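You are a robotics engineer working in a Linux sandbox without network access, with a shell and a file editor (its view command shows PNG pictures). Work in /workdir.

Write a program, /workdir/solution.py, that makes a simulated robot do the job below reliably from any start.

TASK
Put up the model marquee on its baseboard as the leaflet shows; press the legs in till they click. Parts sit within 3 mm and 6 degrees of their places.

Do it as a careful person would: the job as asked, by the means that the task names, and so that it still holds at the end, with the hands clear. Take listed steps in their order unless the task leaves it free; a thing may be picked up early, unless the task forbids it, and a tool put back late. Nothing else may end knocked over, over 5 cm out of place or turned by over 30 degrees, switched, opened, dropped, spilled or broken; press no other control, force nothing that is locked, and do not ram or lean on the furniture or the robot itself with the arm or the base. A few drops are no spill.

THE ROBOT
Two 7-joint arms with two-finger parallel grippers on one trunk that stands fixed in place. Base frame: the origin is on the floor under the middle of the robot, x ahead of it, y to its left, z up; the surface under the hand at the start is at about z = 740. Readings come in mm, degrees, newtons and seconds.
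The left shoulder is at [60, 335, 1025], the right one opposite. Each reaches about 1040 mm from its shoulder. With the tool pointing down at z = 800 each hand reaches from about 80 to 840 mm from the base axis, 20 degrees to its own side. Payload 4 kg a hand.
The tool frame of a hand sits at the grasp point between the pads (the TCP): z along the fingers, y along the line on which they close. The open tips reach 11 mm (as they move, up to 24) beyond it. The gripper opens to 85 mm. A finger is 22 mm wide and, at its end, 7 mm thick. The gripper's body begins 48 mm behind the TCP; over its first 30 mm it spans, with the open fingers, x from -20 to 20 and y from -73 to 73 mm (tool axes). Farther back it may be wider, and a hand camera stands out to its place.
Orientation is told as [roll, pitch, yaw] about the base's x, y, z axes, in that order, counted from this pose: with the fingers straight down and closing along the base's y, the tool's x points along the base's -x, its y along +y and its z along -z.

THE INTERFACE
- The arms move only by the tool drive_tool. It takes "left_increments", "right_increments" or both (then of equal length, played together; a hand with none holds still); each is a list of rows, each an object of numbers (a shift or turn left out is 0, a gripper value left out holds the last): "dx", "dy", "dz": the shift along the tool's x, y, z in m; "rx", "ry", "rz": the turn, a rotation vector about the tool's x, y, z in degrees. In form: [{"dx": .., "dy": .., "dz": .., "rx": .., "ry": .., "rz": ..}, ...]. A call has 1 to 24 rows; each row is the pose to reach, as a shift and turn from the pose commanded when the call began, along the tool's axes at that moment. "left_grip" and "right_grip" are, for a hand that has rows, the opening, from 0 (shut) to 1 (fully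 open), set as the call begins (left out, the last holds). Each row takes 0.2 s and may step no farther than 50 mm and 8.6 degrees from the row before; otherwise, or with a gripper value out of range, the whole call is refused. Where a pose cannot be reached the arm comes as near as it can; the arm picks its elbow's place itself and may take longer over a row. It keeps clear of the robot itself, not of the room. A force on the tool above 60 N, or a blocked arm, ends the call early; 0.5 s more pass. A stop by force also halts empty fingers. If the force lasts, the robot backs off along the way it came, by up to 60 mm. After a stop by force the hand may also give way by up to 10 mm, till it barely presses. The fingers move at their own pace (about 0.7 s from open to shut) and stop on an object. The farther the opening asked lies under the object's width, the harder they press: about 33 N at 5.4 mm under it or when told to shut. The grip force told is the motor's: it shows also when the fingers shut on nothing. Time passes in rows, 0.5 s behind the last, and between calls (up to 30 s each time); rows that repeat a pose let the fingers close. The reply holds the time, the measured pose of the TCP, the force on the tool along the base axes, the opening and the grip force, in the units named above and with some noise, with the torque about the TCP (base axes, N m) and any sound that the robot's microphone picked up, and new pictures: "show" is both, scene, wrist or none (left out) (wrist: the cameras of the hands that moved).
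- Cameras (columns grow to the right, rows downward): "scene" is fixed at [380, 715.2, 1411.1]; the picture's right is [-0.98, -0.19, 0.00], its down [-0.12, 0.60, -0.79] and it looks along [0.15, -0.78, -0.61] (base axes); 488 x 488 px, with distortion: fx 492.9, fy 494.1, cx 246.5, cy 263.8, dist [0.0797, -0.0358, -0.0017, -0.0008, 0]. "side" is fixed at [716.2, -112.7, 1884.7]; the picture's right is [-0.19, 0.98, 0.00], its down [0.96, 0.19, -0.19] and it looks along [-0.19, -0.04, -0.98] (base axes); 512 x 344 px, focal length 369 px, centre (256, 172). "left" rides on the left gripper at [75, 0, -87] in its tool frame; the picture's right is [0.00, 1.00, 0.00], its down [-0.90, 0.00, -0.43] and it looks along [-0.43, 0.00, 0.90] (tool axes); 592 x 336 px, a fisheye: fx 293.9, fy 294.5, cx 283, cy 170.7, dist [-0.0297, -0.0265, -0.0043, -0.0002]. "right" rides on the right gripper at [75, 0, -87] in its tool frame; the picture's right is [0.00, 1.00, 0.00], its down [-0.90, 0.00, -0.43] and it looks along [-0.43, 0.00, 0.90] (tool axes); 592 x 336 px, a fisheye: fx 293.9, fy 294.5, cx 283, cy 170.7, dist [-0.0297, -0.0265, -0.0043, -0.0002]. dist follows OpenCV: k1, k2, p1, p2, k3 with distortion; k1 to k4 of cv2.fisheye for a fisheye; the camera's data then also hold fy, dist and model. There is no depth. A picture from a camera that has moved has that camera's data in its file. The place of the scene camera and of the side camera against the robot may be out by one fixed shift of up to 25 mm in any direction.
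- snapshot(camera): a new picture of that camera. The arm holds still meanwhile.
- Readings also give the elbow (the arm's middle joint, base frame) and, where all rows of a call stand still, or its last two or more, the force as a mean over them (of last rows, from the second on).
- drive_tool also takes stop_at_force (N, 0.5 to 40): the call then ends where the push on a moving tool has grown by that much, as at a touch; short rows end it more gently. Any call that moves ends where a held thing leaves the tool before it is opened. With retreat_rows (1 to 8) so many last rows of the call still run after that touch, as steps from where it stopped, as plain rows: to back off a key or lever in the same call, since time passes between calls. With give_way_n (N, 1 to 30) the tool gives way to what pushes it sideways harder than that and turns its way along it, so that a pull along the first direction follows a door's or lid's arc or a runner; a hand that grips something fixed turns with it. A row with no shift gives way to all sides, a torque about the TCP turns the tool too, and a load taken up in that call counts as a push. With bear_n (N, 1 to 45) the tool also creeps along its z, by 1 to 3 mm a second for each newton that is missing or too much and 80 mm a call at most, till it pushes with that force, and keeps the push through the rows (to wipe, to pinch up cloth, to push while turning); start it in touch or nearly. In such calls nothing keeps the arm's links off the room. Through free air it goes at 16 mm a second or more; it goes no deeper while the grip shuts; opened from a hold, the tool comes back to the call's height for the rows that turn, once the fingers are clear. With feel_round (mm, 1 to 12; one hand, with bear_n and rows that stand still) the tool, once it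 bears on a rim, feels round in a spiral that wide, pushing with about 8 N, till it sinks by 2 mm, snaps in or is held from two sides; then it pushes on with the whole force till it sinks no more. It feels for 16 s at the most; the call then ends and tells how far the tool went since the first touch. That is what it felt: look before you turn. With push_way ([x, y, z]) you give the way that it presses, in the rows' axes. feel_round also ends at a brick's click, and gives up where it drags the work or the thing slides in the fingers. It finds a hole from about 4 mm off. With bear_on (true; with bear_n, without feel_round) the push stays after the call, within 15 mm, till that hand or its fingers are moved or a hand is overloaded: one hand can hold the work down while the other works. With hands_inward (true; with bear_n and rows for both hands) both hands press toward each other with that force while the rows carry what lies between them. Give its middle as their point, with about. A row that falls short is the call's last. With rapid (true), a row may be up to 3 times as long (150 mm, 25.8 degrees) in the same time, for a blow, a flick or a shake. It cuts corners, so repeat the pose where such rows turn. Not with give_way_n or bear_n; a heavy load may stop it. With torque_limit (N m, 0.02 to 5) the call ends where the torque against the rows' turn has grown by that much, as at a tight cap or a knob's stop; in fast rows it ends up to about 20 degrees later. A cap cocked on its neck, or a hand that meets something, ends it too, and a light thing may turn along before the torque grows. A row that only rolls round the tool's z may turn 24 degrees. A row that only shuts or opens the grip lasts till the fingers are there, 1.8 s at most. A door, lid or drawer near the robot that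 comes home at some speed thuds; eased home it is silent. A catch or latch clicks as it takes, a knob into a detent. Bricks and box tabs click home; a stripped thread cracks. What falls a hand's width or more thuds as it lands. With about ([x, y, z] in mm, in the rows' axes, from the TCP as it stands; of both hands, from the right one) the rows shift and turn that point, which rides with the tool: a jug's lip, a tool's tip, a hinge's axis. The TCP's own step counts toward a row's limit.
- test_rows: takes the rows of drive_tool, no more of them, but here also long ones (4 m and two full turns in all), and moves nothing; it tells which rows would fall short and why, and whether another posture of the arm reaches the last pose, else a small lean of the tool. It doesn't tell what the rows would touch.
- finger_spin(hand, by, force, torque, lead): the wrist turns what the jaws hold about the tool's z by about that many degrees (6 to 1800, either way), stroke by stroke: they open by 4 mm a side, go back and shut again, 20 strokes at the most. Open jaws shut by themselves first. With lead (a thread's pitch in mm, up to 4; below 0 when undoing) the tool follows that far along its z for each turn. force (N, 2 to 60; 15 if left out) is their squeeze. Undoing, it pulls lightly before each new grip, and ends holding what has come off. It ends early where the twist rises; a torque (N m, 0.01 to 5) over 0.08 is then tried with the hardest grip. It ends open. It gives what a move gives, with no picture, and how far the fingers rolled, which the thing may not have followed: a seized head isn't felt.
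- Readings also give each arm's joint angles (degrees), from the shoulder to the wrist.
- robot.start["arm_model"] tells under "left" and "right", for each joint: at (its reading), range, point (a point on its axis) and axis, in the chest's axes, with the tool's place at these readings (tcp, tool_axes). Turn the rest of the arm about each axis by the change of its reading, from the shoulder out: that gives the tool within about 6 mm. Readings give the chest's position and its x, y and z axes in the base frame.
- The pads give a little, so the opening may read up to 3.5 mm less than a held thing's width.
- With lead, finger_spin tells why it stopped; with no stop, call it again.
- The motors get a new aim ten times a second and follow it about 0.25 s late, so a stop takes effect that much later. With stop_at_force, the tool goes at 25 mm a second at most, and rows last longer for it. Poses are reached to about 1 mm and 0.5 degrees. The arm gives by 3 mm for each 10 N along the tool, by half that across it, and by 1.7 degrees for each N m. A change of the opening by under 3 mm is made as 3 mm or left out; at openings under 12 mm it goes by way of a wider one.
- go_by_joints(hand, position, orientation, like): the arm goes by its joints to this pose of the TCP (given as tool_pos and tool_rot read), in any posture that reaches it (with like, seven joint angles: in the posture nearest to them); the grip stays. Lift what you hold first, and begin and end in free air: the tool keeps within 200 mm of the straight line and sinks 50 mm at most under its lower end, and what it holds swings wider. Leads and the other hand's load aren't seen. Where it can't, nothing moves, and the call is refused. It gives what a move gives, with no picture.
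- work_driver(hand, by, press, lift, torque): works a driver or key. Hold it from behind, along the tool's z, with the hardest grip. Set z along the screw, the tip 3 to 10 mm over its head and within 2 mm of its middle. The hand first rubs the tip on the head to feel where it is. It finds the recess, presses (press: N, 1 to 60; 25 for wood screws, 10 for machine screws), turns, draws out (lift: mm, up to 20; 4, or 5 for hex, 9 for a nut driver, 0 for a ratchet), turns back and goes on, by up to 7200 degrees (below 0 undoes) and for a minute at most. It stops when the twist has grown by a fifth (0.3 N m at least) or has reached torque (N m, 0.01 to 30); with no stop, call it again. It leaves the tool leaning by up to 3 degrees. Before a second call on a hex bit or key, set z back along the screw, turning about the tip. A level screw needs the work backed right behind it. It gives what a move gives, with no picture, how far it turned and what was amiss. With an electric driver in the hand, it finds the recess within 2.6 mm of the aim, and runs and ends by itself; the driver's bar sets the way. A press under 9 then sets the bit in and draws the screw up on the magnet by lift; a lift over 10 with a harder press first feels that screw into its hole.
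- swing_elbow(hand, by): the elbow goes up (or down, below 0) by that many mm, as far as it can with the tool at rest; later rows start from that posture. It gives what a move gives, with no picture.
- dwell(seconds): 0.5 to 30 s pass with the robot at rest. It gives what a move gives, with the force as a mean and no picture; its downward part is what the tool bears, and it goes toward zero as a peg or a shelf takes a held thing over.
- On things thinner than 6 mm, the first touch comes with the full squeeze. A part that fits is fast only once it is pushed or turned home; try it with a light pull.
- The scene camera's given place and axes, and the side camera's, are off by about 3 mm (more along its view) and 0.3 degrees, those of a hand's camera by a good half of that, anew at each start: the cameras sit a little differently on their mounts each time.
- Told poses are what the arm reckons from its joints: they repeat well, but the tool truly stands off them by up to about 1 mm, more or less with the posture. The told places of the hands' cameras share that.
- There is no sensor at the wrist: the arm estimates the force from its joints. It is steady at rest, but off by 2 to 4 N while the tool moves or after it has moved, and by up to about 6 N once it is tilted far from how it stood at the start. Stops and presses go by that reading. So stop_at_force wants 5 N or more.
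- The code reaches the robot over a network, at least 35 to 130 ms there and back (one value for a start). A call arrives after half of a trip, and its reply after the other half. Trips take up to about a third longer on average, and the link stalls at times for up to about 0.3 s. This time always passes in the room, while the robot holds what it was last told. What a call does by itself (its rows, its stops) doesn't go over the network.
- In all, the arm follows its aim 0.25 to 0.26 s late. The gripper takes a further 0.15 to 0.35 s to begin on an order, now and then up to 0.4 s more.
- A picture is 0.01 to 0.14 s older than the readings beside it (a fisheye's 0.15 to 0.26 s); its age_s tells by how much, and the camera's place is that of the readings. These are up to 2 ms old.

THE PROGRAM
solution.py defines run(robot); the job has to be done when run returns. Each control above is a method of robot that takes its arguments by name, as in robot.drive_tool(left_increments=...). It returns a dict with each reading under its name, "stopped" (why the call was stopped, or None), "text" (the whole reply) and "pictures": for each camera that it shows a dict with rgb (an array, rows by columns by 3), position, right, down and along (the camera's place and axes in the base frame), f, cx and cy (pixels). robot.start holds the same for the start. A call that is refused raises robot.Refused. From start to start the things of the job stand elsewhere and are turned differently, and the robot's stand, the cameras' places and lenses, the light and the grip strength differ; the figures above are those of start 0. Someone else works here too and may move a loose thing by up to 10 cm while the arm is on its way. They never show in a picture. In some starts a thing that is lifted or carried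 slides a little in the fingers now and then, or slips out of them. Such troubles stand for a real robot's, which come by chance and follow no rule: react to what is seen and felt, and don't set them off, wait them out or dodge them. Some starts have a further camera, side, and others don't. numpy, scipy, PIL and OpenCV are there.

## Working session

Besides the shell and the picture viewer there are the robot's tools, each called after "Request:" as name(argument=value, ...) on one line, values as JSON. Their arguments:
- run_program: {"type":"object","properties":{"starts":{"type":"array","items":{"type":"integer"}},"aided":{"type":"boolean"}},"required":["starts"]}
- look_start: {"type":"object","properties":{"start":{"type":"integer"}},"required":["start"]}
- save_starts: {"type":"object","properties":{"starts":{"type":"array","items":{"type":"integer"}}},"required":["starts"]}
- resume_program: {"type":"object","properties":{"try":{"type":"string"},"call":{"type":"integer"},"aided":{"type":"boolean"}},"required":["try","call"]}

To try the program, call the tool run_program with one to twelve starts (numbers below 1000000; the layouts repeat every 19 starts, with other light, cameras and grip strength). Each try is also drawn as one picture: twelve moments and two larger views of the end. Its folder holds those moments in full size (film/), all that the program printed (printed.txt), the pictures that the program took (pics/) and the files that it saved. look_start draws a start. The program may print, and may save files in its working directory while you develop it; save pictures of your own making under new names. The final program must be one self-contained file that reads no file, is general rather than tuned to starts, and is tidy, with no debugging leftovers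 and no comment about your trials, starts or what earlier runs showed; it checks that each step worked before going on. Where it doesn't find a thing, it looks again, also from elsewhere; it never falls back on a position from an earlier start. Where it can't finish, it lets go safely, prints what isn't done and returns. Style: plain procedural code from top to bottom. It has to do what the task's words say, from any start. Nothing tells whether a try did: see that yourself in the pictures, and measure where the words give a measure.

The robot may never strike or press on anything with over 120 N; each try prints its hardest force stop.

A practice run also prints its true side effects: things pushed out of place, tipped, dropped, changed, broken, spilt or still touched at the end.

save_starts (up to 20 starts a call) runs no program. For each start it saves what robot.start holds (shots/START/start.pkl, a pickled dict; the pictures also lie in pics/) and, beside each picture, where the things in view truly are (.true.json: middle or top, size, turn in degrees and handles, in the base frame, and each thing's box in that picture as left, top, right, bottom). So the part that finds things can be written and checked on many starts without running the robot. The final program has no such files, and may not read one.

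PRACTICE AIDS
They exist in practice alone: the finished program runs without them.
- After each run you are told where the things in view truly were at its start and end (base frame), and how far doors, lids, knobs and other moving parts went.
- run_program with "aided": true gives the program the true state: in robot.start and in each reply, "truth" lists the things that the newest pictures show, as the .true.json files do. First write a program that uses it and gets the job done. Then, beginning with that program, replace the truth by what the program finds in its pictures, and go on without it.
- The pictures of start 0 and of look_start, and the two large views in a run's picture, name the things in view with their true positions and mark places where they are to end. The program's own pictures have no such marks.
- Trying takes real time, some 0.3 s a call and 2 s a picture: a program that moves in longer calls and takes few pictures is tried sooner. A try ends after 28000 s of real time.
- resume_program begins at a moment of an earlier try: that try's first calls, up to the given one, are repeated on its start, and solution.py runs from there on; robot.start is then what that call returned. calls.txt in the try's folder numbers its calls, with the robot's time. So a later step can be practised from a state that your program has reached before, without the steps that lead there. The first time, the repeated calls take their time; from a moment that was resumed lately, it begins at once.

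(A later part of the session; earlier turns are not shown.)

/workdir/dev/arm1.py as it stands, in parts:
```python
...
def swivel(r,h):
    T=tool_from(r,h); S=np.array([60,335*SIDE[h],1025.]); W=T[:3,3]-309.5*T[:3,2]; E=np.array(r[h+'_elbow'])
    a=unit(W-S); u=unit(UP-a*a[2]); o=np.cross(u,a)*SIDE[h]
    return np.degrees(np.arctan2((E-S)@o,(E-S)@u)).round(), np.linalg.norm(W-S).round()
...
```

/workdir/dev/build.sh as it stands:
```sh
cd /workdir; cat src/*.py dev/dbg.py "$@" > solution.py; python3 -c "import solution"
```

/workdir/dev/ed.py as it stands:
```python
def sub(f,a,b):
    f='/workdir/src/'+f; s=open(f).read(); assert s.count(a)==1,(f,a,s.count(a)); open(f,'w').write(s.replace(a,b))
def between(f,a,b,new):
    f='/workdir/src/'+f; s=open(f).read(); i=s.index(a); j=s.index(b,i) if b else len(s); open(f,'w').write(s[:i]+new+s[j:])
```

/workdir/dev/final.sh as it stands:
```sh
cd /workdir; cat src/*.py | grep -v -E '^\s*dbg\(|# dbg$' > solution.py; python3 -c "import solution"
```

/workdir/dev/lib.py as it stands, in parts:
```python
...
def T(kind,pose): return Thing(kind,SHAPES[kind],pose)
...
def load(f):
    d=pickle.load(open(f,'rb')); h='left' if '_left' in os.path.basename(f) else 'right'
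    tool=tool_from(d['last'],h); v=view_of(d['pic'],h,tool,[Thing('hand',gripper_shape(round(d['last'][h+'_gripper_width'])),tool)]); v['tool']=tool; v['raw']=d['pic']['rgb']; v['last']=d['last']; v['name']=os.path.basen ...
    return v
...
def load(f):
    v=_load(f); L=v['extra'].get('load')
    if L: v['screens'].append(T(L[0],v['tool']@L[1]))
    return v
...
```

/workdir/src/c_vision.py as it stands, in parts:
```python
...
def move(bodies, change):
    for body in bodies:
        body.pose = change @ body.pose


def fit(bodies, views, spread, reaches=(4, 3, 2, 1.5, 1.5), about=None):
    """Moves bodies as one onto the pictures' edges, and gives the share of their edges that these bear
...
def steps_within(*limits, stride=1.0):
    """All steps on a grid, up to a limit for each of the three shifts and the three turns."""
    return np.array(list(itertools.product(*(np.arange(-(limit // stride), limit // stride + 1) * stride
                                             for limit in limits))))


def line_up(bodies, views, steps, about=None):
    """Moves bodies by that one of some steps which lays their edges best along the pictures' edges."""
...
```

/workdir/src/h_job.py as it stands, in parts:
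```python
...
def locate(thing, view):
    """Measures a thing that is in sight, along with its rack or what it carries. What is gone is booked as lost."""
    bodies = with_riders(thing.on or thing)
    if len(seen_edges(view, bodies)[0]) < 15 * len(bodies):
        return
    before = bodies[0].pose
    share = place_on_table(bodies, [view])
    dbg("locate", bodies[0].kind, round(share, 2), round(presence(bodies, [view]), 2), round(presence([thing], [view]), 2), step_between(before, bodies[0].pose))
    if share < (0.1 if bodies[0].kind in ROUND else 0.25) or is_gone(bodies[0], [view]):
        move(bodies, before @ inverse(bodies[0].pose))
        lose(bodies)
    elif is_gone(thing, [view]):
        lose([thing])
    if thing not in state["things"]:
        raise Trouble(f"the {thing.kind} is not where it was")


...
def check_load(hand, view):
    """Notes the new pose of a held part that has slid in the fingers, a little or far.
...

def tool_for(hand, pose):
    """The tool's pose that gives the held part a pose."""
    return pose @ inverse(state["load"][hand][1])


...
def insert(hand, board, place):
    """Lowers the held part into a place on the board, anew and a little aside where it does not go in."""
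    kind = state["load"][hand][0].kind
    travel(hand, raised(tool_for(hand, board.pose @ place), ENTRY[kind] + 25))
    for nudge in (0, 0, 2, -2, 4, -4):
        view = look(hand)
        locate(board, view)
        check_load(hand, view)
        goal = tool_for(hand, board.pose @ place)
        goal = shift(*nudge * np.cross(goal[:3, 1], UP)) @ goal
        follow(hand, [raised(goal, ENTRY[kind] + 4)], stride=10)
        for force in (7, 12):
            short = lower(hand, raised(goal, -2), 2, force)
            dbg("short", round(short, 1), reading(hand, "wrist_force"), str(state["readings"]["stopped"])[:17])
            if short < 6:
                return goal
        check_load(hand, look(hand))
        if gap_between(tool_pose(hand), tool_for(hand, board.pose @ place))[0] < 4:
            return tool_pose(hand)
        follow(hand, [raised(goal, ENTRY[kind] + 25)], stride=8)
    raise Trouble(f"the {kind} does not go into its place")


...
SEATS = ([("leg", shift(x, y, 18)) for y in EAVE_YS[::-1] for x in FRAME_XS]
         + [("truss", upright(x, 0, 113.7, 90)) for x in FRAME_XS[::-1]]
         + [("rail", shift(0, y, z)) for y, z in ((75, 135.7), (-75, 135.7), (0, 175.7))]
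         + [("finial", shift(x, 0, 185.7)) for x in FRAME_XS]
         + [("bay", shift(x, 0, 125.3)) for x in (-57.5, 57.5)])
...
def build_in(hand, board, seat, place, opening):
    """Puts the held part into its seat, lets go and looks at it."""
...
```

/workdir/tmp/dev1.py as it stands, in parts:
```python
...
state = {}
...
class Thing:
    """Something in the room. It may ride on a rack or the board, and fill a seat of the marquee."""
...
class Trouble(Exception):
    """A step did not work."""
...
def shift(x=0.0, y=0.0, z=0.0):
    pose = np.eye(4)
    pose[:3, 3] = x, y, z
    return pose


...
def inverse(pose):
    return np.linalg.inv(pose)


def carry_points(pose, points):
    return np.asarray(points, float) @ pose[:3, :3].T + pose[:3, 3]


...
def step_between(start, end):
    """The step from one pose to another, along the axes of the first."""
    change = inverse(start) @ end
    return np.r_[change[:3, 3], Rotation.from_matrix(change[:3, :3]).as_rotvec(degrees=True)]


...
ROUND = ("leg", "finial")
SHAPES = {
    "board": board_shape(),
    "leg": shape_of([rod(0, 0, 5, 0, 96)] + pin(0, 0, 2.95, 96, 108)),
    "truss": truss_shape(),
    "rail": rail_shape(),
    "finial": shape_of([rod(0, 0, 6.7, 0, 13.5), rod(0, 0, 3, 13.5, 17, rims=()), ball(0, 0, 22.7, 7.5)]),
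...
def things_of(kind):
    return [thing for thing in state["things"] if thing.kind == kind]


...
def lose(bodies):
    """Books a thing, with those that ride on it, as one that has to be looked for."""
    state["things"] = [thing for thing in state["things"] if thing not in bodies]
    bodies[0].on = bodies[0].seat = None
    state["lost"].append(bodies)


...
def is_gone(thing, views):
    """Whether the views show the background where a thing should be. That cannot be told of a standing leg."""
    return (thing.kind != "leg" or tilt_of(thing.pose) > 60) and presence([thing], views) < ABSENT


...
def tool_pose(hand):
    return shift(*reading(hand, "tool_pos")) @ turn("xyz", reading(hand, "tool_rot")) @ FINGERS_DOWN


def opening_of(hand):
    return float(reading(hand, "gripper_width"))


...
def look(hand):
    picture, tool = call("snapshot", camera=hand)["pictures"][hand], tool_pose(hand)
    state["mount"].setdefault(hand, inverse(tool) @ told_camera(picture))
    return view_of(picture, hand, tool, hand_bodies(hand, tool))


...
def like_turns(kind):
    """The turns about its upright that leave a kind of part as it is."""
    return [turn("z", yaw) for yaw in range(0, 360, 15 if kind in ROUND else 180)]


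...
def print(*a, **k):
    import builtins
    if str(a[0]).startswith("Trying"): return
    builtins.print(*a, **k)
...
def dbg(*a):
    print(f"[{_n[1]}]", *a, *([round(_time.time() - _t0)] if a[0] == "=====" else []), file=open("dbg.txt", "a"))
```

```bash
cd /workdir && cat dev/r11.py; python3 - <<'E'
import glob,collections,numpy as np
D=collections.defaultdict(list)
for f in sorted(glob.glob('runs/0[12]*/dbg.txt')):
    L=open(f).read().split('\n')
    for i,l in enumerate(L):
        t=l.replace(' rack','_rack').split()
        if len(t)>5 and t[1]=='locate':
            try: s,p,q=map(float,t[3:6])
            except: continue
            D[t[2]].append((s,p,q))
            if ('rack' in t[2] or t[2]=='board') and (s<0.38 or (t[2]=='board' and q<0.36)): print(f.split('/')[1],l[:90],'|',L[i+1][:60])
for k,v in D.items(): print(k,len(v),np.percentile(v,[0,1,5,50],axis=0).round(2).T.tolist())
E
```

```text
from lib import *
R=[]
for run in sorted(glob.glob('/workdir/runs/02[12]_*')):
    for l in open(run+'/dbg.txt'):
        w=l.split()
        if w[1]=='=====': head=' '.join(w[2:7])
        if w[1]=='locate':
            n=int(w[0][1:-1]); f=glob.glob(run+f'/s{n:04d}_*')[0]; d=pickle.load(open(f,'rb'))
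            k=4 if w[3]=='rack' else 3
            R.append((round(-d['pic']['along'][2],2),run[-8:],int(run.split('start')[1])%19,head,os.path.basename(f)[:20],w[2],float(w[k]),float(w[k+1]),l.split('[')[-1].strip()))
for r in sorted(R)[:42]: print(*r)
print()
for r in sorted([r for r in R if r[5]=='board'],key=lambda r:r[6])[:10]: print(*r)
print()
for r in sorted([r for r in R if r[5]=='board'],key=lambda r:r[7])[:5]: print(*r)
010_start19 [205] locate rail rack 0.37 0.91 0.86 [-0.25 -0.   -0.56 -0.   -0.02  0.1 ] | [208] close 0.6 [ 0.06  0.3  -0.08  0.01  0.02  0.06]
010_start22 [295] locate board 0.6 0.61 0.35 [-0.22  0.55 -0.83  0.11 -0.05  0.14] | [295] load 0.74 0.74 [-0.09 -0.12 -0.15] 14.1
010_start27 [229] locate rail rack 0.37 0.89 0.75 [-0.07 -0.05 -0.09 -0.01  0.03  0.19] | [231] close 0.63 [-0.28 -0.17 -0.11 -0.02 -0.    0.05]
010_start27 [333] locate board 0.28 0.83 0.87 [-0.63 -0.78 -1.09  0.01 -0.08 -2.23] | [336] close 0.66 [ 0.06  1.26  0.09  1.05  0.03 -1.99]
010_start27 [377] locate board 0.48 0.57 0.35 [0.95 0.31 0.5  0.15 0.04 0.17] | [377] load 0.57 0.64 [-0.79 -2.68  0.22] 13.9
011_start30 [166] locate board 0.59 0.68 0.27 [-0.8   0.    0.43 -0.02  0.02 -0.05] | [168] close 0.46 [-0.43 -0.11 -0.01  0.    0.    0.  ]
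011_start32 [176] locate board 0.48 0.67 0.14 [ 0.87  0.19  0.99  0.02  0.13 -0.1 ] | [178] close 0.03 [-0.1   0.04 -0.   -0.   -0.   -0.  ]
011_start32 [204] locate board 0.52 0.77 0.29 [ 0.89 -0.12  0.38 -0.08  0.08  0.1 ] | [206] close 0.46 [-0.66 -0.05 -0.01 -0.01  0.    0.  ]
011_start34 [243] locate rail rack 0.37 0.87 0.93 [ 0.81 -0.13 -0.18  0.01 -0.05  0.  ] | [245] close 0.64 [-0.04 -0.12  0.01  0.    0.02  0.01]
011_start34 [365] locate board 0.35 0.68 0.55 [-0.41 -0.24 -0.03 -0.03  0.11 -0.03] | [365] load 0.43 0.48 [-0.95  1.99 -1.77] 15.2
011_start35 [177] locate board 0.61 0.69 0.26 [0.11 0.35 0.4  0.05 0.16 0.08] | [179] close 0.46 [-0.47 -0.15 -0.   -0.02  0.01  0.  ]
011_start36 [52] locate leg rack 0.33 0.76 0.4 [-0.65 -0.85  0.86 -0.13  0.12  0.01] | [54] close 0.31 [-0.27 -0.11 -0.05  0.02 -0.   -0.  ]
011_start36 [264] locate rail rack 0.34 0.86 0.92 [ 0.02  0.27  0.26  0.   -0.02  0.07] | [266] close 0.65 [-0.23  0.07 -0.03  0.    0.02  0.06]
011_start37 [174] locate board 0.48 0.67 0.29 [ 0.82  0.15  0.49 -0.01 -0.02 -0.09] | [176] close 0.48 [-0.42  0.3  -0.    0.01  0.01 -0.  ]
012_start38 [171] locate board 0.56 0.7 0.32 [ 0.68  1.62  0.09  0.04  0.14 -0.13] | [173] close 0.42 [-0.56  0.03 -0.01 -0.03  0.    0.01]
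012_start38 [243] locate rail rack 0.29 0.87 0.67 [-0.88  1.05 -0.42  0.22  0.09  0.2 ] | [245] close 0.6 [-0.49  0.72 -0.07 -0.07 -0.04  0.15]
012_start38 [257] locate rail rack 0.28 0.86 0.77 [ 1.64 -2.83 -0.14  0.02  0.02  2.29] | [260] TROUBLE the fingers met something on their way to the 
012_start39 [437] locate board 0.52 0.39 0.35 [ 0.18  0.39  0.08  0.01  0.17 -0.02] | [437] loadA 0.69 0.7 [ 0.13 -0.6   0.01] 13.9
012_start41 [147] locate board 0.59 0.69 0.21 [-0.62 -0.06  0.87  0.04  0.21  0.03] | [149] close 0.45 [-0.77  0.19 -0.01  0.01  0.01 -0.  ]
012_start41 [229] locate rail rack 0.29 0.89 0.93 [ 0.2   1.25 -0.    0.04 -0.04  1.08] | [231] close 0.64 [-0.36 -0.06  0.05 -0.03  0.03 -0.16]
012_start42 [422] locate board 0.5 0.41 0.35 [-0.92 -0.28  0.3   0.    0.08 -0.03] | [422] loadA 0.71 0.71 [-0.03 -0.09  0.05] 14.1
012_start43 [109] locate board 0.35 0.77 0.87 [-0.51 -1.19  0.11 -0.08 -0.01 -0.68] | [109] loadA 0.4 0.44 [ 2.17 -0.8  -0.34] 10.0
012_start43 [513] locate board 0.36 0.81 0.75 [ 0.02  0.19 -0.08  0.02 -0.17  0.  ] | [515] close 0.53 [ 0.41 -0.11 -0.13 -0.04  0.01 -0.11]
012_start43 [532] locate board 0.34 0.77 0.32 [-0.   -0.83 -0.46  0.07  0.05 -0.02] | [534] close 0.06 [ 0.04 -0.61  0.07 -0.   -0.   -0.  ]
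012_start46 [98] locate board 0.51 0.35 0.35 [-0.77  0.85  0.19 -0.01  0.   -0.43] | [101] locate board 0.63 0.83 0.43 [ 0.02  1.33 -0.91  0.09 -
012_start46 [255] locate rail rack 0.34 0.9 0.81 [ 1.85  0.35  0.71  0.01 -0.    0.05] | [257] close 0.46 [ 0.46 -0.14  0.16 -0.01 -0.    0.03]
012_start47 [100] locate board 0.61 0.86 0.35 [ 0.37 -0.58  0.02 -0.07 -0.23  0.11] | [102] close 0.42 [-0.65 -0.13 -0.12 -0.    0.01 -0.  ]
012_start47 [315] locate rail rack 0.27 0.93 0.62 [-1.14  3.87 -0.82  0.   -0.01  0.08] | [318] close 0.17 [ 0.51  0.12 -0.18  0.09 -0.01  0.24]
012_start47 [716] locate board 0.44 0.43 0.35 [-0.38 -1.13  0.45 -0.09 -0.04  0.01] | [716] loadA 0.41 0.46 [ 0.65 -0.8   0.26] 15.2
012_start47 [721] locate board 0.47 0.41 0.35 [ 0.14  0.16 -0.22 -0.06 -0.03 -0.05] | [721] seated1 finial 0.42 0.53 0.6
012_start47 [738] locate board 0.54 0.41 0.35 [-0.22  0.54  0.05  0.11  0.13  0.06] | [738] loadA 0.65 0.65 [0.11 0.01 0.31] 14.0
012_start47 [768] locate board 0.52 0.59 0.35 [-0.73  0.99 -0.43  0.16  0.02  0.19] | [768] loadA 0.66 0.67 [-0.05 -0.78 -0.03] 14.0
012_start47 [773] locate board 0.48 0.59 0.35 [ 0.6  -0.07 -0.4   0.13 -0.1  -0.11] | [773] seated1 bay 0.61 0.93 0.8
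015_start48 [42] locate board 0.02 0.47 0.47 [-7.8  -4.49  0.07 -0.    0.01  0.04] | [42] TROUBLE the board is not where it was
015_start48 [75] locate board 0.03 0.58 0.58 [ 2.   -8.35  0.19 -0.01  0.   -1.53] | [75] TROUBLE the board is not where it was
015_start48 [110] locate board 0.18 0.59 0.59 [ 1.31  3.24  0.3  -0.07 -0.08 -4.46] | [110] TROUBLE the board is not where it was
015_start48 [144] locate board 0.13 0.58 0.58 [ 1.32  6.51  0.13 -0.03 -0.06 -2.96] | [144] TROUBLE the board is not where it was
015_start48 [176] locate board 0.12 0.58 0.58 [ 1.62  6.59  0.33 -0.05 -0.06 -3.17] | [176] TROUBLE the board is not where it was
015_start48 [209] locate board 0.12 0.59 0.59 [ 1.48  6.02  0.19 -0.03 -0.08 -3.18] | [209] TROUBLE the board is not where it was
015_start49 [91] locate board 0.01 0.44 0.44 [ 6.46  6.   -0.07 -0.   -0.   -3.16] | [91] TROUBLE the board is not where it was
015_start49 [144] locate leg rack 0.07 0.55 0.5 [-2.69 -6.24  0.21 -0.   -0.   -1.77] | [144] TROUBLE the leg is not where it was
015_start50 [36] locate leg rack 0.15 0.69 0.16 [-7.07  2.15  0.09 -0.04  0.01  2.31] | [36] TROUBLE the leg is not where it was
015_start50 [92] locate board 0.04 0.71 0.68 [-1.83 -1.07  0.05  0.    0.01 -3.51] | [92] TROUBLE the board is not where it was
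015_start50 [233] locate board 0.14 0.72 0.75 [ 6.97  5.98  0.16 -0.06  0.01  3.02] | [233] TROUBLE the board is not where it was
015_start50 [360] locate truss rack 0.01 0.51 0.28 [ 0.25 -0.01 -0.02  0.   -0.    0.09] | [360] TROUBLE the truss is not where it was
015_start50 [418] locate rail rack 0.04 0.28 0.19 [-6.1  -3.48 -0.04 -0.    0.01  3.02] | [418] TROUBLE the rail is not where it was
015_start50 [487] locate board 0.03 0.64 0.58 [ 0.7  -0.71  0.25 -0.01 -0.05  2.02] | [487] TROUBLE the board is not where it was
015_start51 [99] locate leg rack 0.04 0.56 0.27 [-4.9   9.28  0.02 -0.   -0.   -0.1 ] | [99] TROUBLE the leg is not where it was
015_start51 [144] locate board 0.11 0.43 0.49 [ 5.87 -5.89 -0.44  0.    0.02  1.48] | [144] TROUBLE the board is not where it was
015_start51 [201] locate truss rack 0.03 0.46 0.64 [ 4.1  -6.64  0.31 -0.01 -0.02 -1.63] | [201] TROUBLE the truss is not where it was
015_start51 [300] locate rail rack 0.02 0.46 0.26 [-6.11  5.96 -0.   -0.01 -0.    2.91] | [300] TROUBLE the rail is not where it was
015_start51 [326] locate board 0.05 0.61 0.52 [ 1.56  2.61  0.03 -0.01  0.03  2.1 ] | [326] TROUBLE the board is not where it was
015_start52 [68] locate leg rack 0.02 0.43 0.34 [-7.6  -5.71 -0.03 -0.02 -0.01 -2.08] | [68] TROUBLE the leg is not where it was
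015_start52 [146] locate board 0.03 0.43 0.4 [ 1.54  3.9   0.17  0.01  0.02 -3.02] | [146] TROUBLE the board is not where it was
015_start52 [228] locate truss rack 0.04 0.35 0.13 [ 1.33  5.48  0.1  -0.    0.01 -3.9 ] | [228] TROUBLE the truss is not where it was
015_start52 [298] locate rail rack 0.05 0.67 0.66 [ 0.51  4.75 -0.11  0.    0.    2.22] | [298] TROUBLE the rail is not where it was
015_start52 [455] locate board 0.05 0.44 0.38 [-2.79 -3.17 -0.37  0.08  0.01 -3.21] | [455] TROUBLE the board is not where it was
021_start103 [216] locate rail rack 0.37 0.89 0.87 [ 0.39  0.59  0.32  0.01 -0.   -0.01] | [218] close [-0.2  -0.28  0.02 -0.    0.01 -0.12]
021_start103 [230] locate rail rack 0.34 0.9 0.83 [ 0.85 -0.38 -0.11 -0.01 -0.02  0.12] | [232] close [-0.29  0.17 -0.11 -0.04 -0.    0.1 ]
021_start103 [353] locate board 0.41 0.57 0.35 [-0.26  0.37 -0.89  0.16 -0.1   0.11] | [353] loadA 0.54 0.54 [-0.4  -0.32 -0.21] 14.0
021_start110 [69] locate leg rack 0.32 0.96 0.4 [ 0.66 -0.52  1.02 -0.02  0.23 -0.15] | [71] close [-0.09  0.22  0.01 -0.02 -0.    0.  ]
021_start110 [222] locate rail rack 0.36 0.85 0.53 [ 0.95 -0.07  0.93  0.01 -0.07  0.07] | [224] close [-0.67  0.06 -0.07  0.    0.03  0.14]
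021_start110 [237] locate rail rack 0.31 0.88 0.62 [ 0.49 -0.02  0.47  0.    0.01  0.01] | [239] close [-0.14  0.14 -0.    0.    0.02  0.12]
021_start110 [252] locate rail rack 0.31 0.92 0.63 [-0.   -0.8  -1.41 -0.04 -0.12 -0.05] | [255] close [-0.05  0.63 -0.06  0.01  0.03  0.07]
021_start110 [269] locate rail rack 0.29 0.86 0.75 [-1.94  0.35  0.68  0.01  0.05  0.22] | [272] close [-0.42  0.38 -0.05  0.   -0.02 -0.02]
021_start110 [372] locate board 0.37 0.89 0.63 [ 0.18 -0.5   1.4  -0.11  0.16 -0.  ] | [372] loadA 0.27 0.32 [-1.11  1.38  0.15] 14.7
021_start111 [204] locate rail rack 0.35 0.91 0.7 [-0.53  0.08 -0.48  0.01 -0.    0.07] | [207] close [ 0.2   0.32 -0.06  0.01  0.03  0.04]
021_start111 [305] locate board 0.52 0.41 0.35 [-0.14  0.45 -0.11  0.    0.12 -0.17] | [305] loadA 0.67 0.68 [ 0.07 -0.75 -0.03] 14.1
021_start118 [67] locate leg rack 0.37 0.76 0.42 [-0.73 -0.58  0.89 -0.08  0.05  0.09] | [69] close [-0.06 -0.04 -0.   -0.02 -0.    0.01]
021_start118 [189] locate board 0.37 0.43 0.48 [ 0.71 -0.62 -0.17 -0.07 -0.28  0.06] | [189] loadA 0.25 0.3 [ 0.54  0.83 -0.03] 12.9
021_start118 [197] locate rail rack 0.28 0.89 0.61 [ 0.68  2.37  0.49  0.01 -0.04 -0.03] | [200] close [-0.13 -0.57  0.01 -0.    0.01  0.2 ]
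021_start118 [211] locate rail rack 0.22 0.89 0.63 [-0.15  0.02 -0.21  0.02  0.01 -0.06] | [211] TROUBLE the rail is not where it was
021_start118 [221] locate rail rack 0.25 0.91 0.68 [ 0.03 -0.02  0.15 -0.01 -0.05 -0.09] | [224] close [-0.1   0.01 -0.04 -0.02  0.04 -0.09]
021_start118 [251] locate board 0.37 0.63 0.54 [-0.3  -0.25  0.29 -0.12  0.05 -0.04] | [251] loadA! 0.08 0.32 [-2.23  1.13  0.24] 15.1
021_start118 [279] locate board 0.35 0.7 0.64 [-0.82 -0.38  0.41  0.02  0.12  0.18] | [279] loadA 0.49 0.48 [ 0.84 -0.39  0.19] 15.1
021_start118 [284] locate board 0.35 0.73 0.62 [ 0.02  0.31  0.17  0.02  0.07 -0.04] | [284] seated1 finial 0.3 0.8 0.4
021_start118 [300] locate board 0.52 0.42 0.35 [-0.29  0.21  0.03 -0.    0.07 -0.01] | [300] loadA 0.55 0.57 [ 0.65 -1.59  0.16] 14.0
021_start124 [219] locate rail rack 0.33 0.91 0.63 [-0.4  -0.23 -0.56  0.    0.02  0.02] | [222] close [-0.29  0.32 -0.05  0.01  0.02  0.07]
021_start142 [191] locate rail rack 0.37 0.87 0.9 [ 0.8  -0.21 -0.14  0.   -0.01 -0.07] | [193] close [-0.44  0.04 -0.06 -0.    0.02 -0.03]
021_start167 [207] locate rail rack 0.33 0.86 0.67 [-0.1   0.2  -0.03  0.02  0.   -0.08] | [210] close [-0.67 -0.19 -0.07 -0.    0.03 -0.03]
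021_start188 [209] locate rail rack 0.35 0.87 0.47 [-0.04 -0.28  0.38  0.01  0.01  0.01] | [211] close [-0.26  0.48  0.04  0.   -0.03  0.05]
021_start188 [222] locate rail rack 0.34 0.88 0.62 [ 0.32  0.23 -0.17  0.01  0.02  0.03] | [225] close [-0.11  0.19 -0.04 -0.    0.03  0.01]
021_start190 [204] locate rail rack 0.34 0.93 0.9 [ 0.16  0.02 -0.26 -0.01 -0.01 -0.04] | [207] close [ 0.09  0.04 -0.08 -0.01  0.04 -0.06]
021_start196 [203] locate rail rack 0.37 0.92 0.91 [ 0.36  0.78 -0.72 -0.03 -0.04  0.  ] | [206] close [-0.21 -0.36 -0.05 -0.01  0.03 -0.04]
021_start53 [179] locate rail rack 0.35 0.88 0.63 [-0.27 -0.56  0.33 -0.01 -0.01  0.24] | [181] close [-0.29  0.38  0.04  0.    0.    0.08]
021_start53 [208] locate rail rack 0.26 0.88 0.62 [-0.13 -0.03  0.13  0.    0.01  0.06] | [211] close [-0.24  0.25 -0.    0.    0.02  0.03]
022_start200 [292] locate board 0.52 0.42 0.35 [ 0.34  0.12  0.14  0.06  0.06 -0.09] | [292] loadA 0.52 0.53 [ 0.07 -0.98 -0.28] 14.1
022_start200 [305] locate board 0.53 0.59 0.35 [-0.21  0.62 -0.62  0.07  0.06 -0.04] | [305] loadA 0.61 0.62 [-0.12 -0.31  0.2 ] 14.1
022_start200 [310] locate board 0.51 0.61 0.35 [ 0.06 -0.03  0.01 -0.   -0.09  0.06] | [310] seated1 bay 0.56 0.93 0.9
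022_start202 [351] locate board 0.6 0.61 0.35 [ 0.31  0.05 -0.08  0.01 -0.07  0.01] | [351] seated1 bay 0.67 0.94 0.3
022_start206 [287] locate board 0.56 0.41 0.35 [-0.36  0.05  0.25 -0.02  0.25  0.11] | [287] loadA 0.66 0.66 [ 0.17 -0.74  0.18] 14.0
022_start208 [296] locate board 0.58 0.59 0.35 [ 0.46  0.91 -1.43  0.08  0.18 -0.03] | [296] loadA 0.77 0.77 [-0.39  0.17 -0.09] 14.1
022_start208 [301] locate board 0.54 0.6 0.35 [ 0.15 -0.21 -0.1   0.02  0.03  0.04] | [301] seated1 bay 0.68 0.92 0.9
022_start210 [293] locate board 0.57 0.4 0.35 [ 0.04  0.01 -0.15  0.08  0.22 -0.04] | [293] loadA 0.73 0.73 [ 0.11 -0.7   0.13] 13.9
024_start1011 [186] locate board 0.46 0.33 0.25 [ 0.08  0.17 -0.37  0.05 -0.28  0.18] | 
024_start232 [236] locate board 0.48 0.36 0.29 [ 0.46  0.74  0.41  0.05 -0.18  0.11] | [236] loadA 0.57 0.57 [ 0.28 -0.05 -0.12] 12.8
leg_rack 403 [[0.02, 0.32, 0.43, 0.54], [0.43, 0.66, 0.75, 0.94], [0.16, 0.3, 0.32, 0.39]]
board 1805 [[0.01, 0.35, 0.42, 0.53], [0.33, 0.42, 0.52, 0.7], [0.14, 0.35, 0.41, 0.68]]
truss_rack 190 [[0.01, 0.04, 0.46, 0.58], [0.35, 0.5, 0.82, 0.94], [0.13, 0.6, 0.74, 0.88]]
rail_rack 173 [[0.02, 0.05, 0.29, 0.46], [0.28, 0.61, 0.81, 0.89], [0.19, 0.41, 0.59, 0.84]]
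finial 157 [[0.0, 0.22, 0.26, 0.4], [0.0, 0.81, 0.92, 0.98], [0.0, 0.81, 0.92, 0.98]]
bay 98 [[0.07, 0.44, 0.52, 0.63], [0.6, 0.68, 0.82, 0.96], [0.6, 0.68, 0.82, 0.96]]
leg 13 [[0.18, 0.18, 0.2, 0.28], [0.81, 0.82, 0.84, 0.96], [0.81, 0.82, 0.84, 0.96]]
truss 14 [[0.1, 0.1, 0.1, 0.16], [0.69, 0.71, 0.81, 0.93], [0.69, 0.71, 0.81, 0.93]]
rail 10 [[0.47, 0.48, 0.5, 0.61], [0.84, 0.84, 0.86, 0.94], [0.84, 0.84, 0.86, 0.94]]
```

```bash
cd /workdir && cp -r src tmp/src_final1 && python3 - <<'E'
exec(open('dev/ed.py').read())
sub('h_job.py','''    if share < (0.1 if bodies[0].kind in ROUND else 0.25) or is_gone(bodies[0], [view]):
        move(bodies, before @ inverse(bodies[0].pose))
        lose(bodies)
    elif is_gone(thing, [view]):
''','''    certain = bodies[0].kind == "board" and share > 0.35
    if share < (0.1 if bodies[0].kind in ROUND else 0.25) or not certain and is_gone(bodies[0], [view]):
        move(bodies, before @ inverse(bodies[0].pose))
        lose(bodies)
    elif thing.on and is_gone(thing, [view]):
''')
sub('h_job.py','''def tool_for(hand, pose):
''','''def note_swivel(hand, view):
    """Notes the pose of a truss that has slid so far that it hangs by its ridge pin, on which it can swivel."""
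    part, held = state["load"][hand]
    tool, (fingers, load) = view["tool"], view["screens"][:2]
    tips = carry_points(inverse(held), fingers.shape["skin"])[:, 2].min()
    load.pose = tool @ held @ shift(0, 0, tips - 66)
    line_up([load], [view], steps_within(4, 0, 12, 0, 4, 70, stride=2), load.pose @ shift(0, 0, 73))
    fit([load], [view], [2] * 6, about=load.pose @ shift(0, 0, 73))
    dbg("swivel", step_between(tool @ held, load.pose))
    state["load"][hand] = part, inverse(tool) @ load.pose


def tool_for(hand, pose):
''')
sub('h_job.py','''        view = look(hand)
        locate(board, view)
        check_load(hand, view)
''','''        view = look(hand)
        if kind == "truss" and opening_of(hand) < 8:
            note_swivel(hand, view)
            raise Trouble("the truss has slid in the fingers and hangs by its pin")
        locate(board, view)
        check_load(hand, view)
''')
E
grep -n "def view_of" -A16 src/c_vision.py | grep -n screens
python3 dev/mkresume.py 024_start232 175
python3 - <<'E'
import pickle,glob
d=pickle.load(open(glob.glob('/workdir/runs/024_start232/s0175*')[0],'rb'))
open('/workdir/dev/resume.py','a').write(f'''    state["load"]["left"] = Thing("truss", SHAPES["truss"], np.eye(4)), np.array({d['load'][1].tolist()})
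    board, = things_of("board")
    pose = tool_pose("left") @ state["load"]["left"][1]
    place = max((SEATS[7][1] @ like for like in like_turns("truss")), key=lambda p: (board.pose @ p)[:3, 0] @ pose[:3, 0])
    try: build_in("left", board, 7, place, 29)
    except Trouble as e: dbg("TROUBLE", e)
''')
E
bash dev/build.sh dev/resume.py
```

```text
1:21:def view_of(picture, hand, tool, screens):
9:29-    return {"hand": hand, "tool": tool, "screens": screens, "rgb": balanced(rgb), "slopes": slopes,
```

Request:
resume_program(try="024_start232", call=174, aided=true)

```text
start 232: the program ran to its end; ended at 900 s after 190 calls; force stops 0; side effects: none; picture: runs/025_start232/film.png
truly, at the start (base frame, mm): model baseboard middle [680.0, -145.0, 757.0], turned -92.0 degrees; roof truss middle [695.0, 219.0, 792.0], turned -105.0 degrees; roof truss middle [681.0, 166.0, 792.0], turned -105.0 degrees; roof truss middle [667.0, 113.0, 792.0], turned -105.0 degrees; roof rail middle [438.0, -159.0, 760.0], turned -103.0 degrees; roof rail middle [470.0, -167.0, 760.0], turned -103.0 degrees; roof rail middle [502.0, -174.0, 760.0], turned -103.0 degrees; ball finial middle [711.0, -429.0, 755.0], turned 28.0 degrees; ball finial middle [409.0, -381.0, 755.0], turned -148.0 degrees; ball finial middle [475.0, -326.0, 755.0], turned -169.0 degrees; striped roof bay middle [590.0, -381.0, 780.0], turned -95.0 degrees; striped roof bay middle [567.0, -551.0, 780.0], turned -162.0 degrees; marquee leg middle [519.0, 139.0, 800.0], turned -93.0 degrees; marquee leg middle [516.0, 89.0, 800.0], turned -93.0 degrees; marquee leg middle [514.0, 39.0, 800.0], turned -93.0 degrees; marquee leg middle [469.0, 141.0, 800.0], turned -93.0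 degrees
truly, at the end (base frame, mm): model baseboard middle [682.0, -144.0, 757.0], turned -93.0 degrees; roof truss middle [683.0, -144.0, 895.0], turned -93.0 degrees; roof truss middle [688.0, -29.0, 895.0], turned -93.0 degrees; roof truss middle [677.0, -259.0, 895.0], turned -93.0 degrees; roof rail middle [683.0, -144.0, 920.0], turned -92.0 degrees; roof rail middle [608.0, -141.0, 880.0], turned -93.0 degrees; roof rail middle [758.0, -147.0, 880.0], turned -92.0 degrees; ball finial middle [678.0, -258.0, 940.0], turned 62.0 degrees; ball finial middle [683.0, -144.0, 940.0], turned -77.0 degrees; ball finial middle [687.0, -30.0, 940.0], turned -137.0 degrees; striped roof bay middle [681.0, -201.0, 905.0], turned -92.0 degrees; striped roof bay middle [685.0, -86.0, 905.0], turned -92.0 degrees; marquee leg middle [757.0, -147.0, 812.0], turned -52.0 degrees; marquee leg middle [762.0, -32.0, 812.0], turned -168.0 degrees; marquee leg middle [612.0, -26.0, 812.0], turned -105.0 degrees; marquee leg middle [752.0, -262.0, 812.0], turned 163.0 degrees
The marquee is up.
```

```bash
cd /workdir && head -24 runs/025_start232/dbg.txt | cut -c1-150; head -12 runs/025_start232/log.txt | cut -c1-220; grep -c . runs/025_start232/dbg.txt; grep -E "TROUBLE|thud" runs/025_start232/*.txt | cut -c1-200
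```

```text
[3] swivel [ -1.39  -1.01 -27.21  -0.72   2.41  18.7 ]
[3] TROUBLE the truss has slid in the fingers and hangs by its pin
[6] loadA 0.42 0.43 [-1.97  0.82 -0.46] 4.9
[6] loadB 0.43 0.43 [-1.97  0.82 -0.46] 4.9
[17] hunt truss 0.37 [746.47 350.17 783.26] [-0.  0.  1.] [747.53 352.64 740.48]
[17] ===== 7 truss left direct 30 [-5.    0.   60.66] 29 1.4 355
[20] locate truss rack 0.73 0.83 0.84 [ 0.43 -0.11 -0.48  0.   -0.01 -0.04]
[22] close [-0.06  0.16 -0.05 -0.05  0.02 -0.11]
[23] width 12.1
[26] locate board 0.54 0.64 0.72 [-0.22  0.29 -0.87 -0.03 -0.04 -0.02]
[26] loadA 0.08 0.09 [ 1.74 -1.8  -0.14] 12.1
[26] loadB! 0.09 0.6 [ -0.44 -19.37   2.07] 12.1
[28] short 2.0 [-2.5  1.   2.8] None
[31] locate board 0.54 0.61 0.65 [-0.16 -0.09 -0.34 -0.01  0.03  0.08]
[31] seated1 truss 0.56 0.65 1.1
[31] ===== 8 truss left direct 20 [-3.42  0.   61.4 ] 29 0.6 386
[33] locate truss 0.69 0.92 0.92 [-0.24  0.01  0.69  0.03  0.03 -0.01]
[35] close [-0.5  -0.02  0.15  0.01  0.02  0.01]
[36] width 12.1
[39] locate board 0.56 0.71 0.69 [ 0.35  0.55  0.48  0.01  0.11 -0.1 ]
[39] loadA 0.63 0.64 [ 0.46 -0.63  0.42] 12.1
[39] loadB 0.64 0.64 [ 0.54 -0.75  0.83] 12.1
[41] short 2.4 [-3.   1.7  3.7] None
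[44] locate board 0.57 0.73 0.72 [ 0.01 -0.29 -0.38  0.01 -0.04  0.01]
1 t=429.1 run<run r n=0 [430.1, -559.5, 1050.1] [0.1, 0.0, -135.0] F=[-0.8, -1.3, 1.5] w=29.5 J=[-33  18  -1  84   0  78  77] 
2 t=430.8 follow<travel l n=5 [674.5, -143.0, 955.2] [0.5, -30.1, -3.0] F=[-2.3, 2.4, -0.3] w=4.9 J=[ 30  64 -57  42  76  77 116] 
4 t=465.2 follow<travel l n=19 [744.5, 344.9, 862.0] [1.4, -32.7, 70.7] F=[-0.2, 1.3, -0.1] w=4.9 J=[ -2  66 -44  52  72  85  71] 
5 t=466.4 follow<travel l n=3 [745.2, 343.8, 861.0] [1.4, -32.7, 70.6] F=[-0.3, 1.7, 0.6] w=4.9 J=[ -2  66 -43  52  72  85  71] 
7 t=469.4 lower<set_down l n=11 [745.3, 343.6, 831.1] [1.4, -32.7, 70.6] F=[-0.3, 1.6, -0.5] w=4.9 J=[ -2  68 -42  53  73  83  69] 
8 t=470.6 set_fingers<release l n=1 [744.8, 343.1, 830.5] [1.1, -32.4, 70.8] F=[0.2, 1.9, 0.1] w=20.0 J=[ -2  68 -42  53  72  82  69] 
9 t=472.6 follow<withdraw l n=7 [746.1, 342.5, 885.7] [1.1, -32.4, 70.8] F=[0.2, 3.0, -1.4] w=20.0 J=[ -2  64 -44  50  71  87  73] 
10 t=477.1 follow<travel l n=14 [672.0, 350.6, 879.9] [0.1, -9.9, 1.5] F=[-1.5, 1.5, 0.8] w=84.8 J=[-32  61 -70  75  63  72 142] 
12 t=480.5 follow<travel l n=13 [719.1, 288.3, 890.7] [-0.1, -0.1, 66.3] F=[-1.4, 0.2, 0.1] w=84.8 J=[-12  65 -56  43  49  88  91] 
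14 t=483.8 follow<travel l n=13 [767.1, 299.6, 896.6] [-7.6, 6.5, 130.9] F=[-2.0, 1.3, 0.5] w=84.8 J=[-12  62 -48  45  44  76  28] 
16 t=487.2 follow<travel l n=13 [759.8, 371.5, 905.0] [5.6, 19.2, -162.6] F=[-1.1, 2.3, -1.6] w=84.8 J=[-21  52 -39  65  38  54 -35] 
18 t=499.6 follow<travel l n=17 [720.7, 288.2, 897.5] [2.4, -7.8, 79.7] F=[0.3, 0.3, 0.6] w=29.2 J=[ -5  66 -52  37  53  93  77] 
119
runs/025_start232/dbg.txt:[3] TROUBLE the truss has slid in the fingers and hangs by its pin
```

```bash
cd /workdir && bash dev/final.sh && cp solution.py tmp/final2.py && md5sum solution.py && awk 'length>120' solution.py | wc -l; grep -n -i -E "dbg|open\(|pickle|truth" solution.py; diff tmp/final1.py solution.py; python3 -m pyflakes solution.py 2>/dev/null
```

```text
f85d4b0af6b035e1fe8db26d8e7d5c3f  solution.py
0
1744:def bring_into_the_open(part, waiting=()):
1763:        bring_into_the_open(other, waiting)
1789:        return bring_into_the_open(parts[0])
1486c1486,1487
<     if share < (0.1 if bodies[0].kind in ROUND else 0.25) or is_gone(bodies[0], [view]):
---
>     certain = bodies[0].kind == "board" and share > 0.35
>     if share < (0.1 if bodies[0].kind in ROUND else 0.25) or not certain and is_gone(bodies[0], [view]):
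1489c1490
<     elif is_gone(thing, [view]):
---
>     elif thing.on and is_gone(thing, [view]):
1554a1556,1566
> def note_swivel(hand, view):
>     """Notes the pose of a truss that has slid so far that it hangs by its ridge pin, on which it can swivel."""
>     part, held = state["load"][hand]
>     tool, (fingers, load) = view["tool"], view["screens"][:2]
>     tips = carry_points(inverse(held), fingers.shape["skin"])[:, 2].min()
>     load.pose = tool @ held @ shift(0, 0, tips - 66)
>     line_up([load], [view], steps_within(4, 0, 12, 0, 4, 70, stride=2), load.pose @ shift(0, 0, 73))
>     fit([load], [view], [2] * 6, about=load.pose @ shift(0, 0, 73))
>     state["load"][hand] = part, inverse(tool) @ load.pose
> 
> 
1594a1607,1609
>         if kind == "truss" and opening_of(hand) < 8:
>             note_swivel(hand, view)
>             raise Trouble("the truss has slid in the fingers and hangs by its pin")
```

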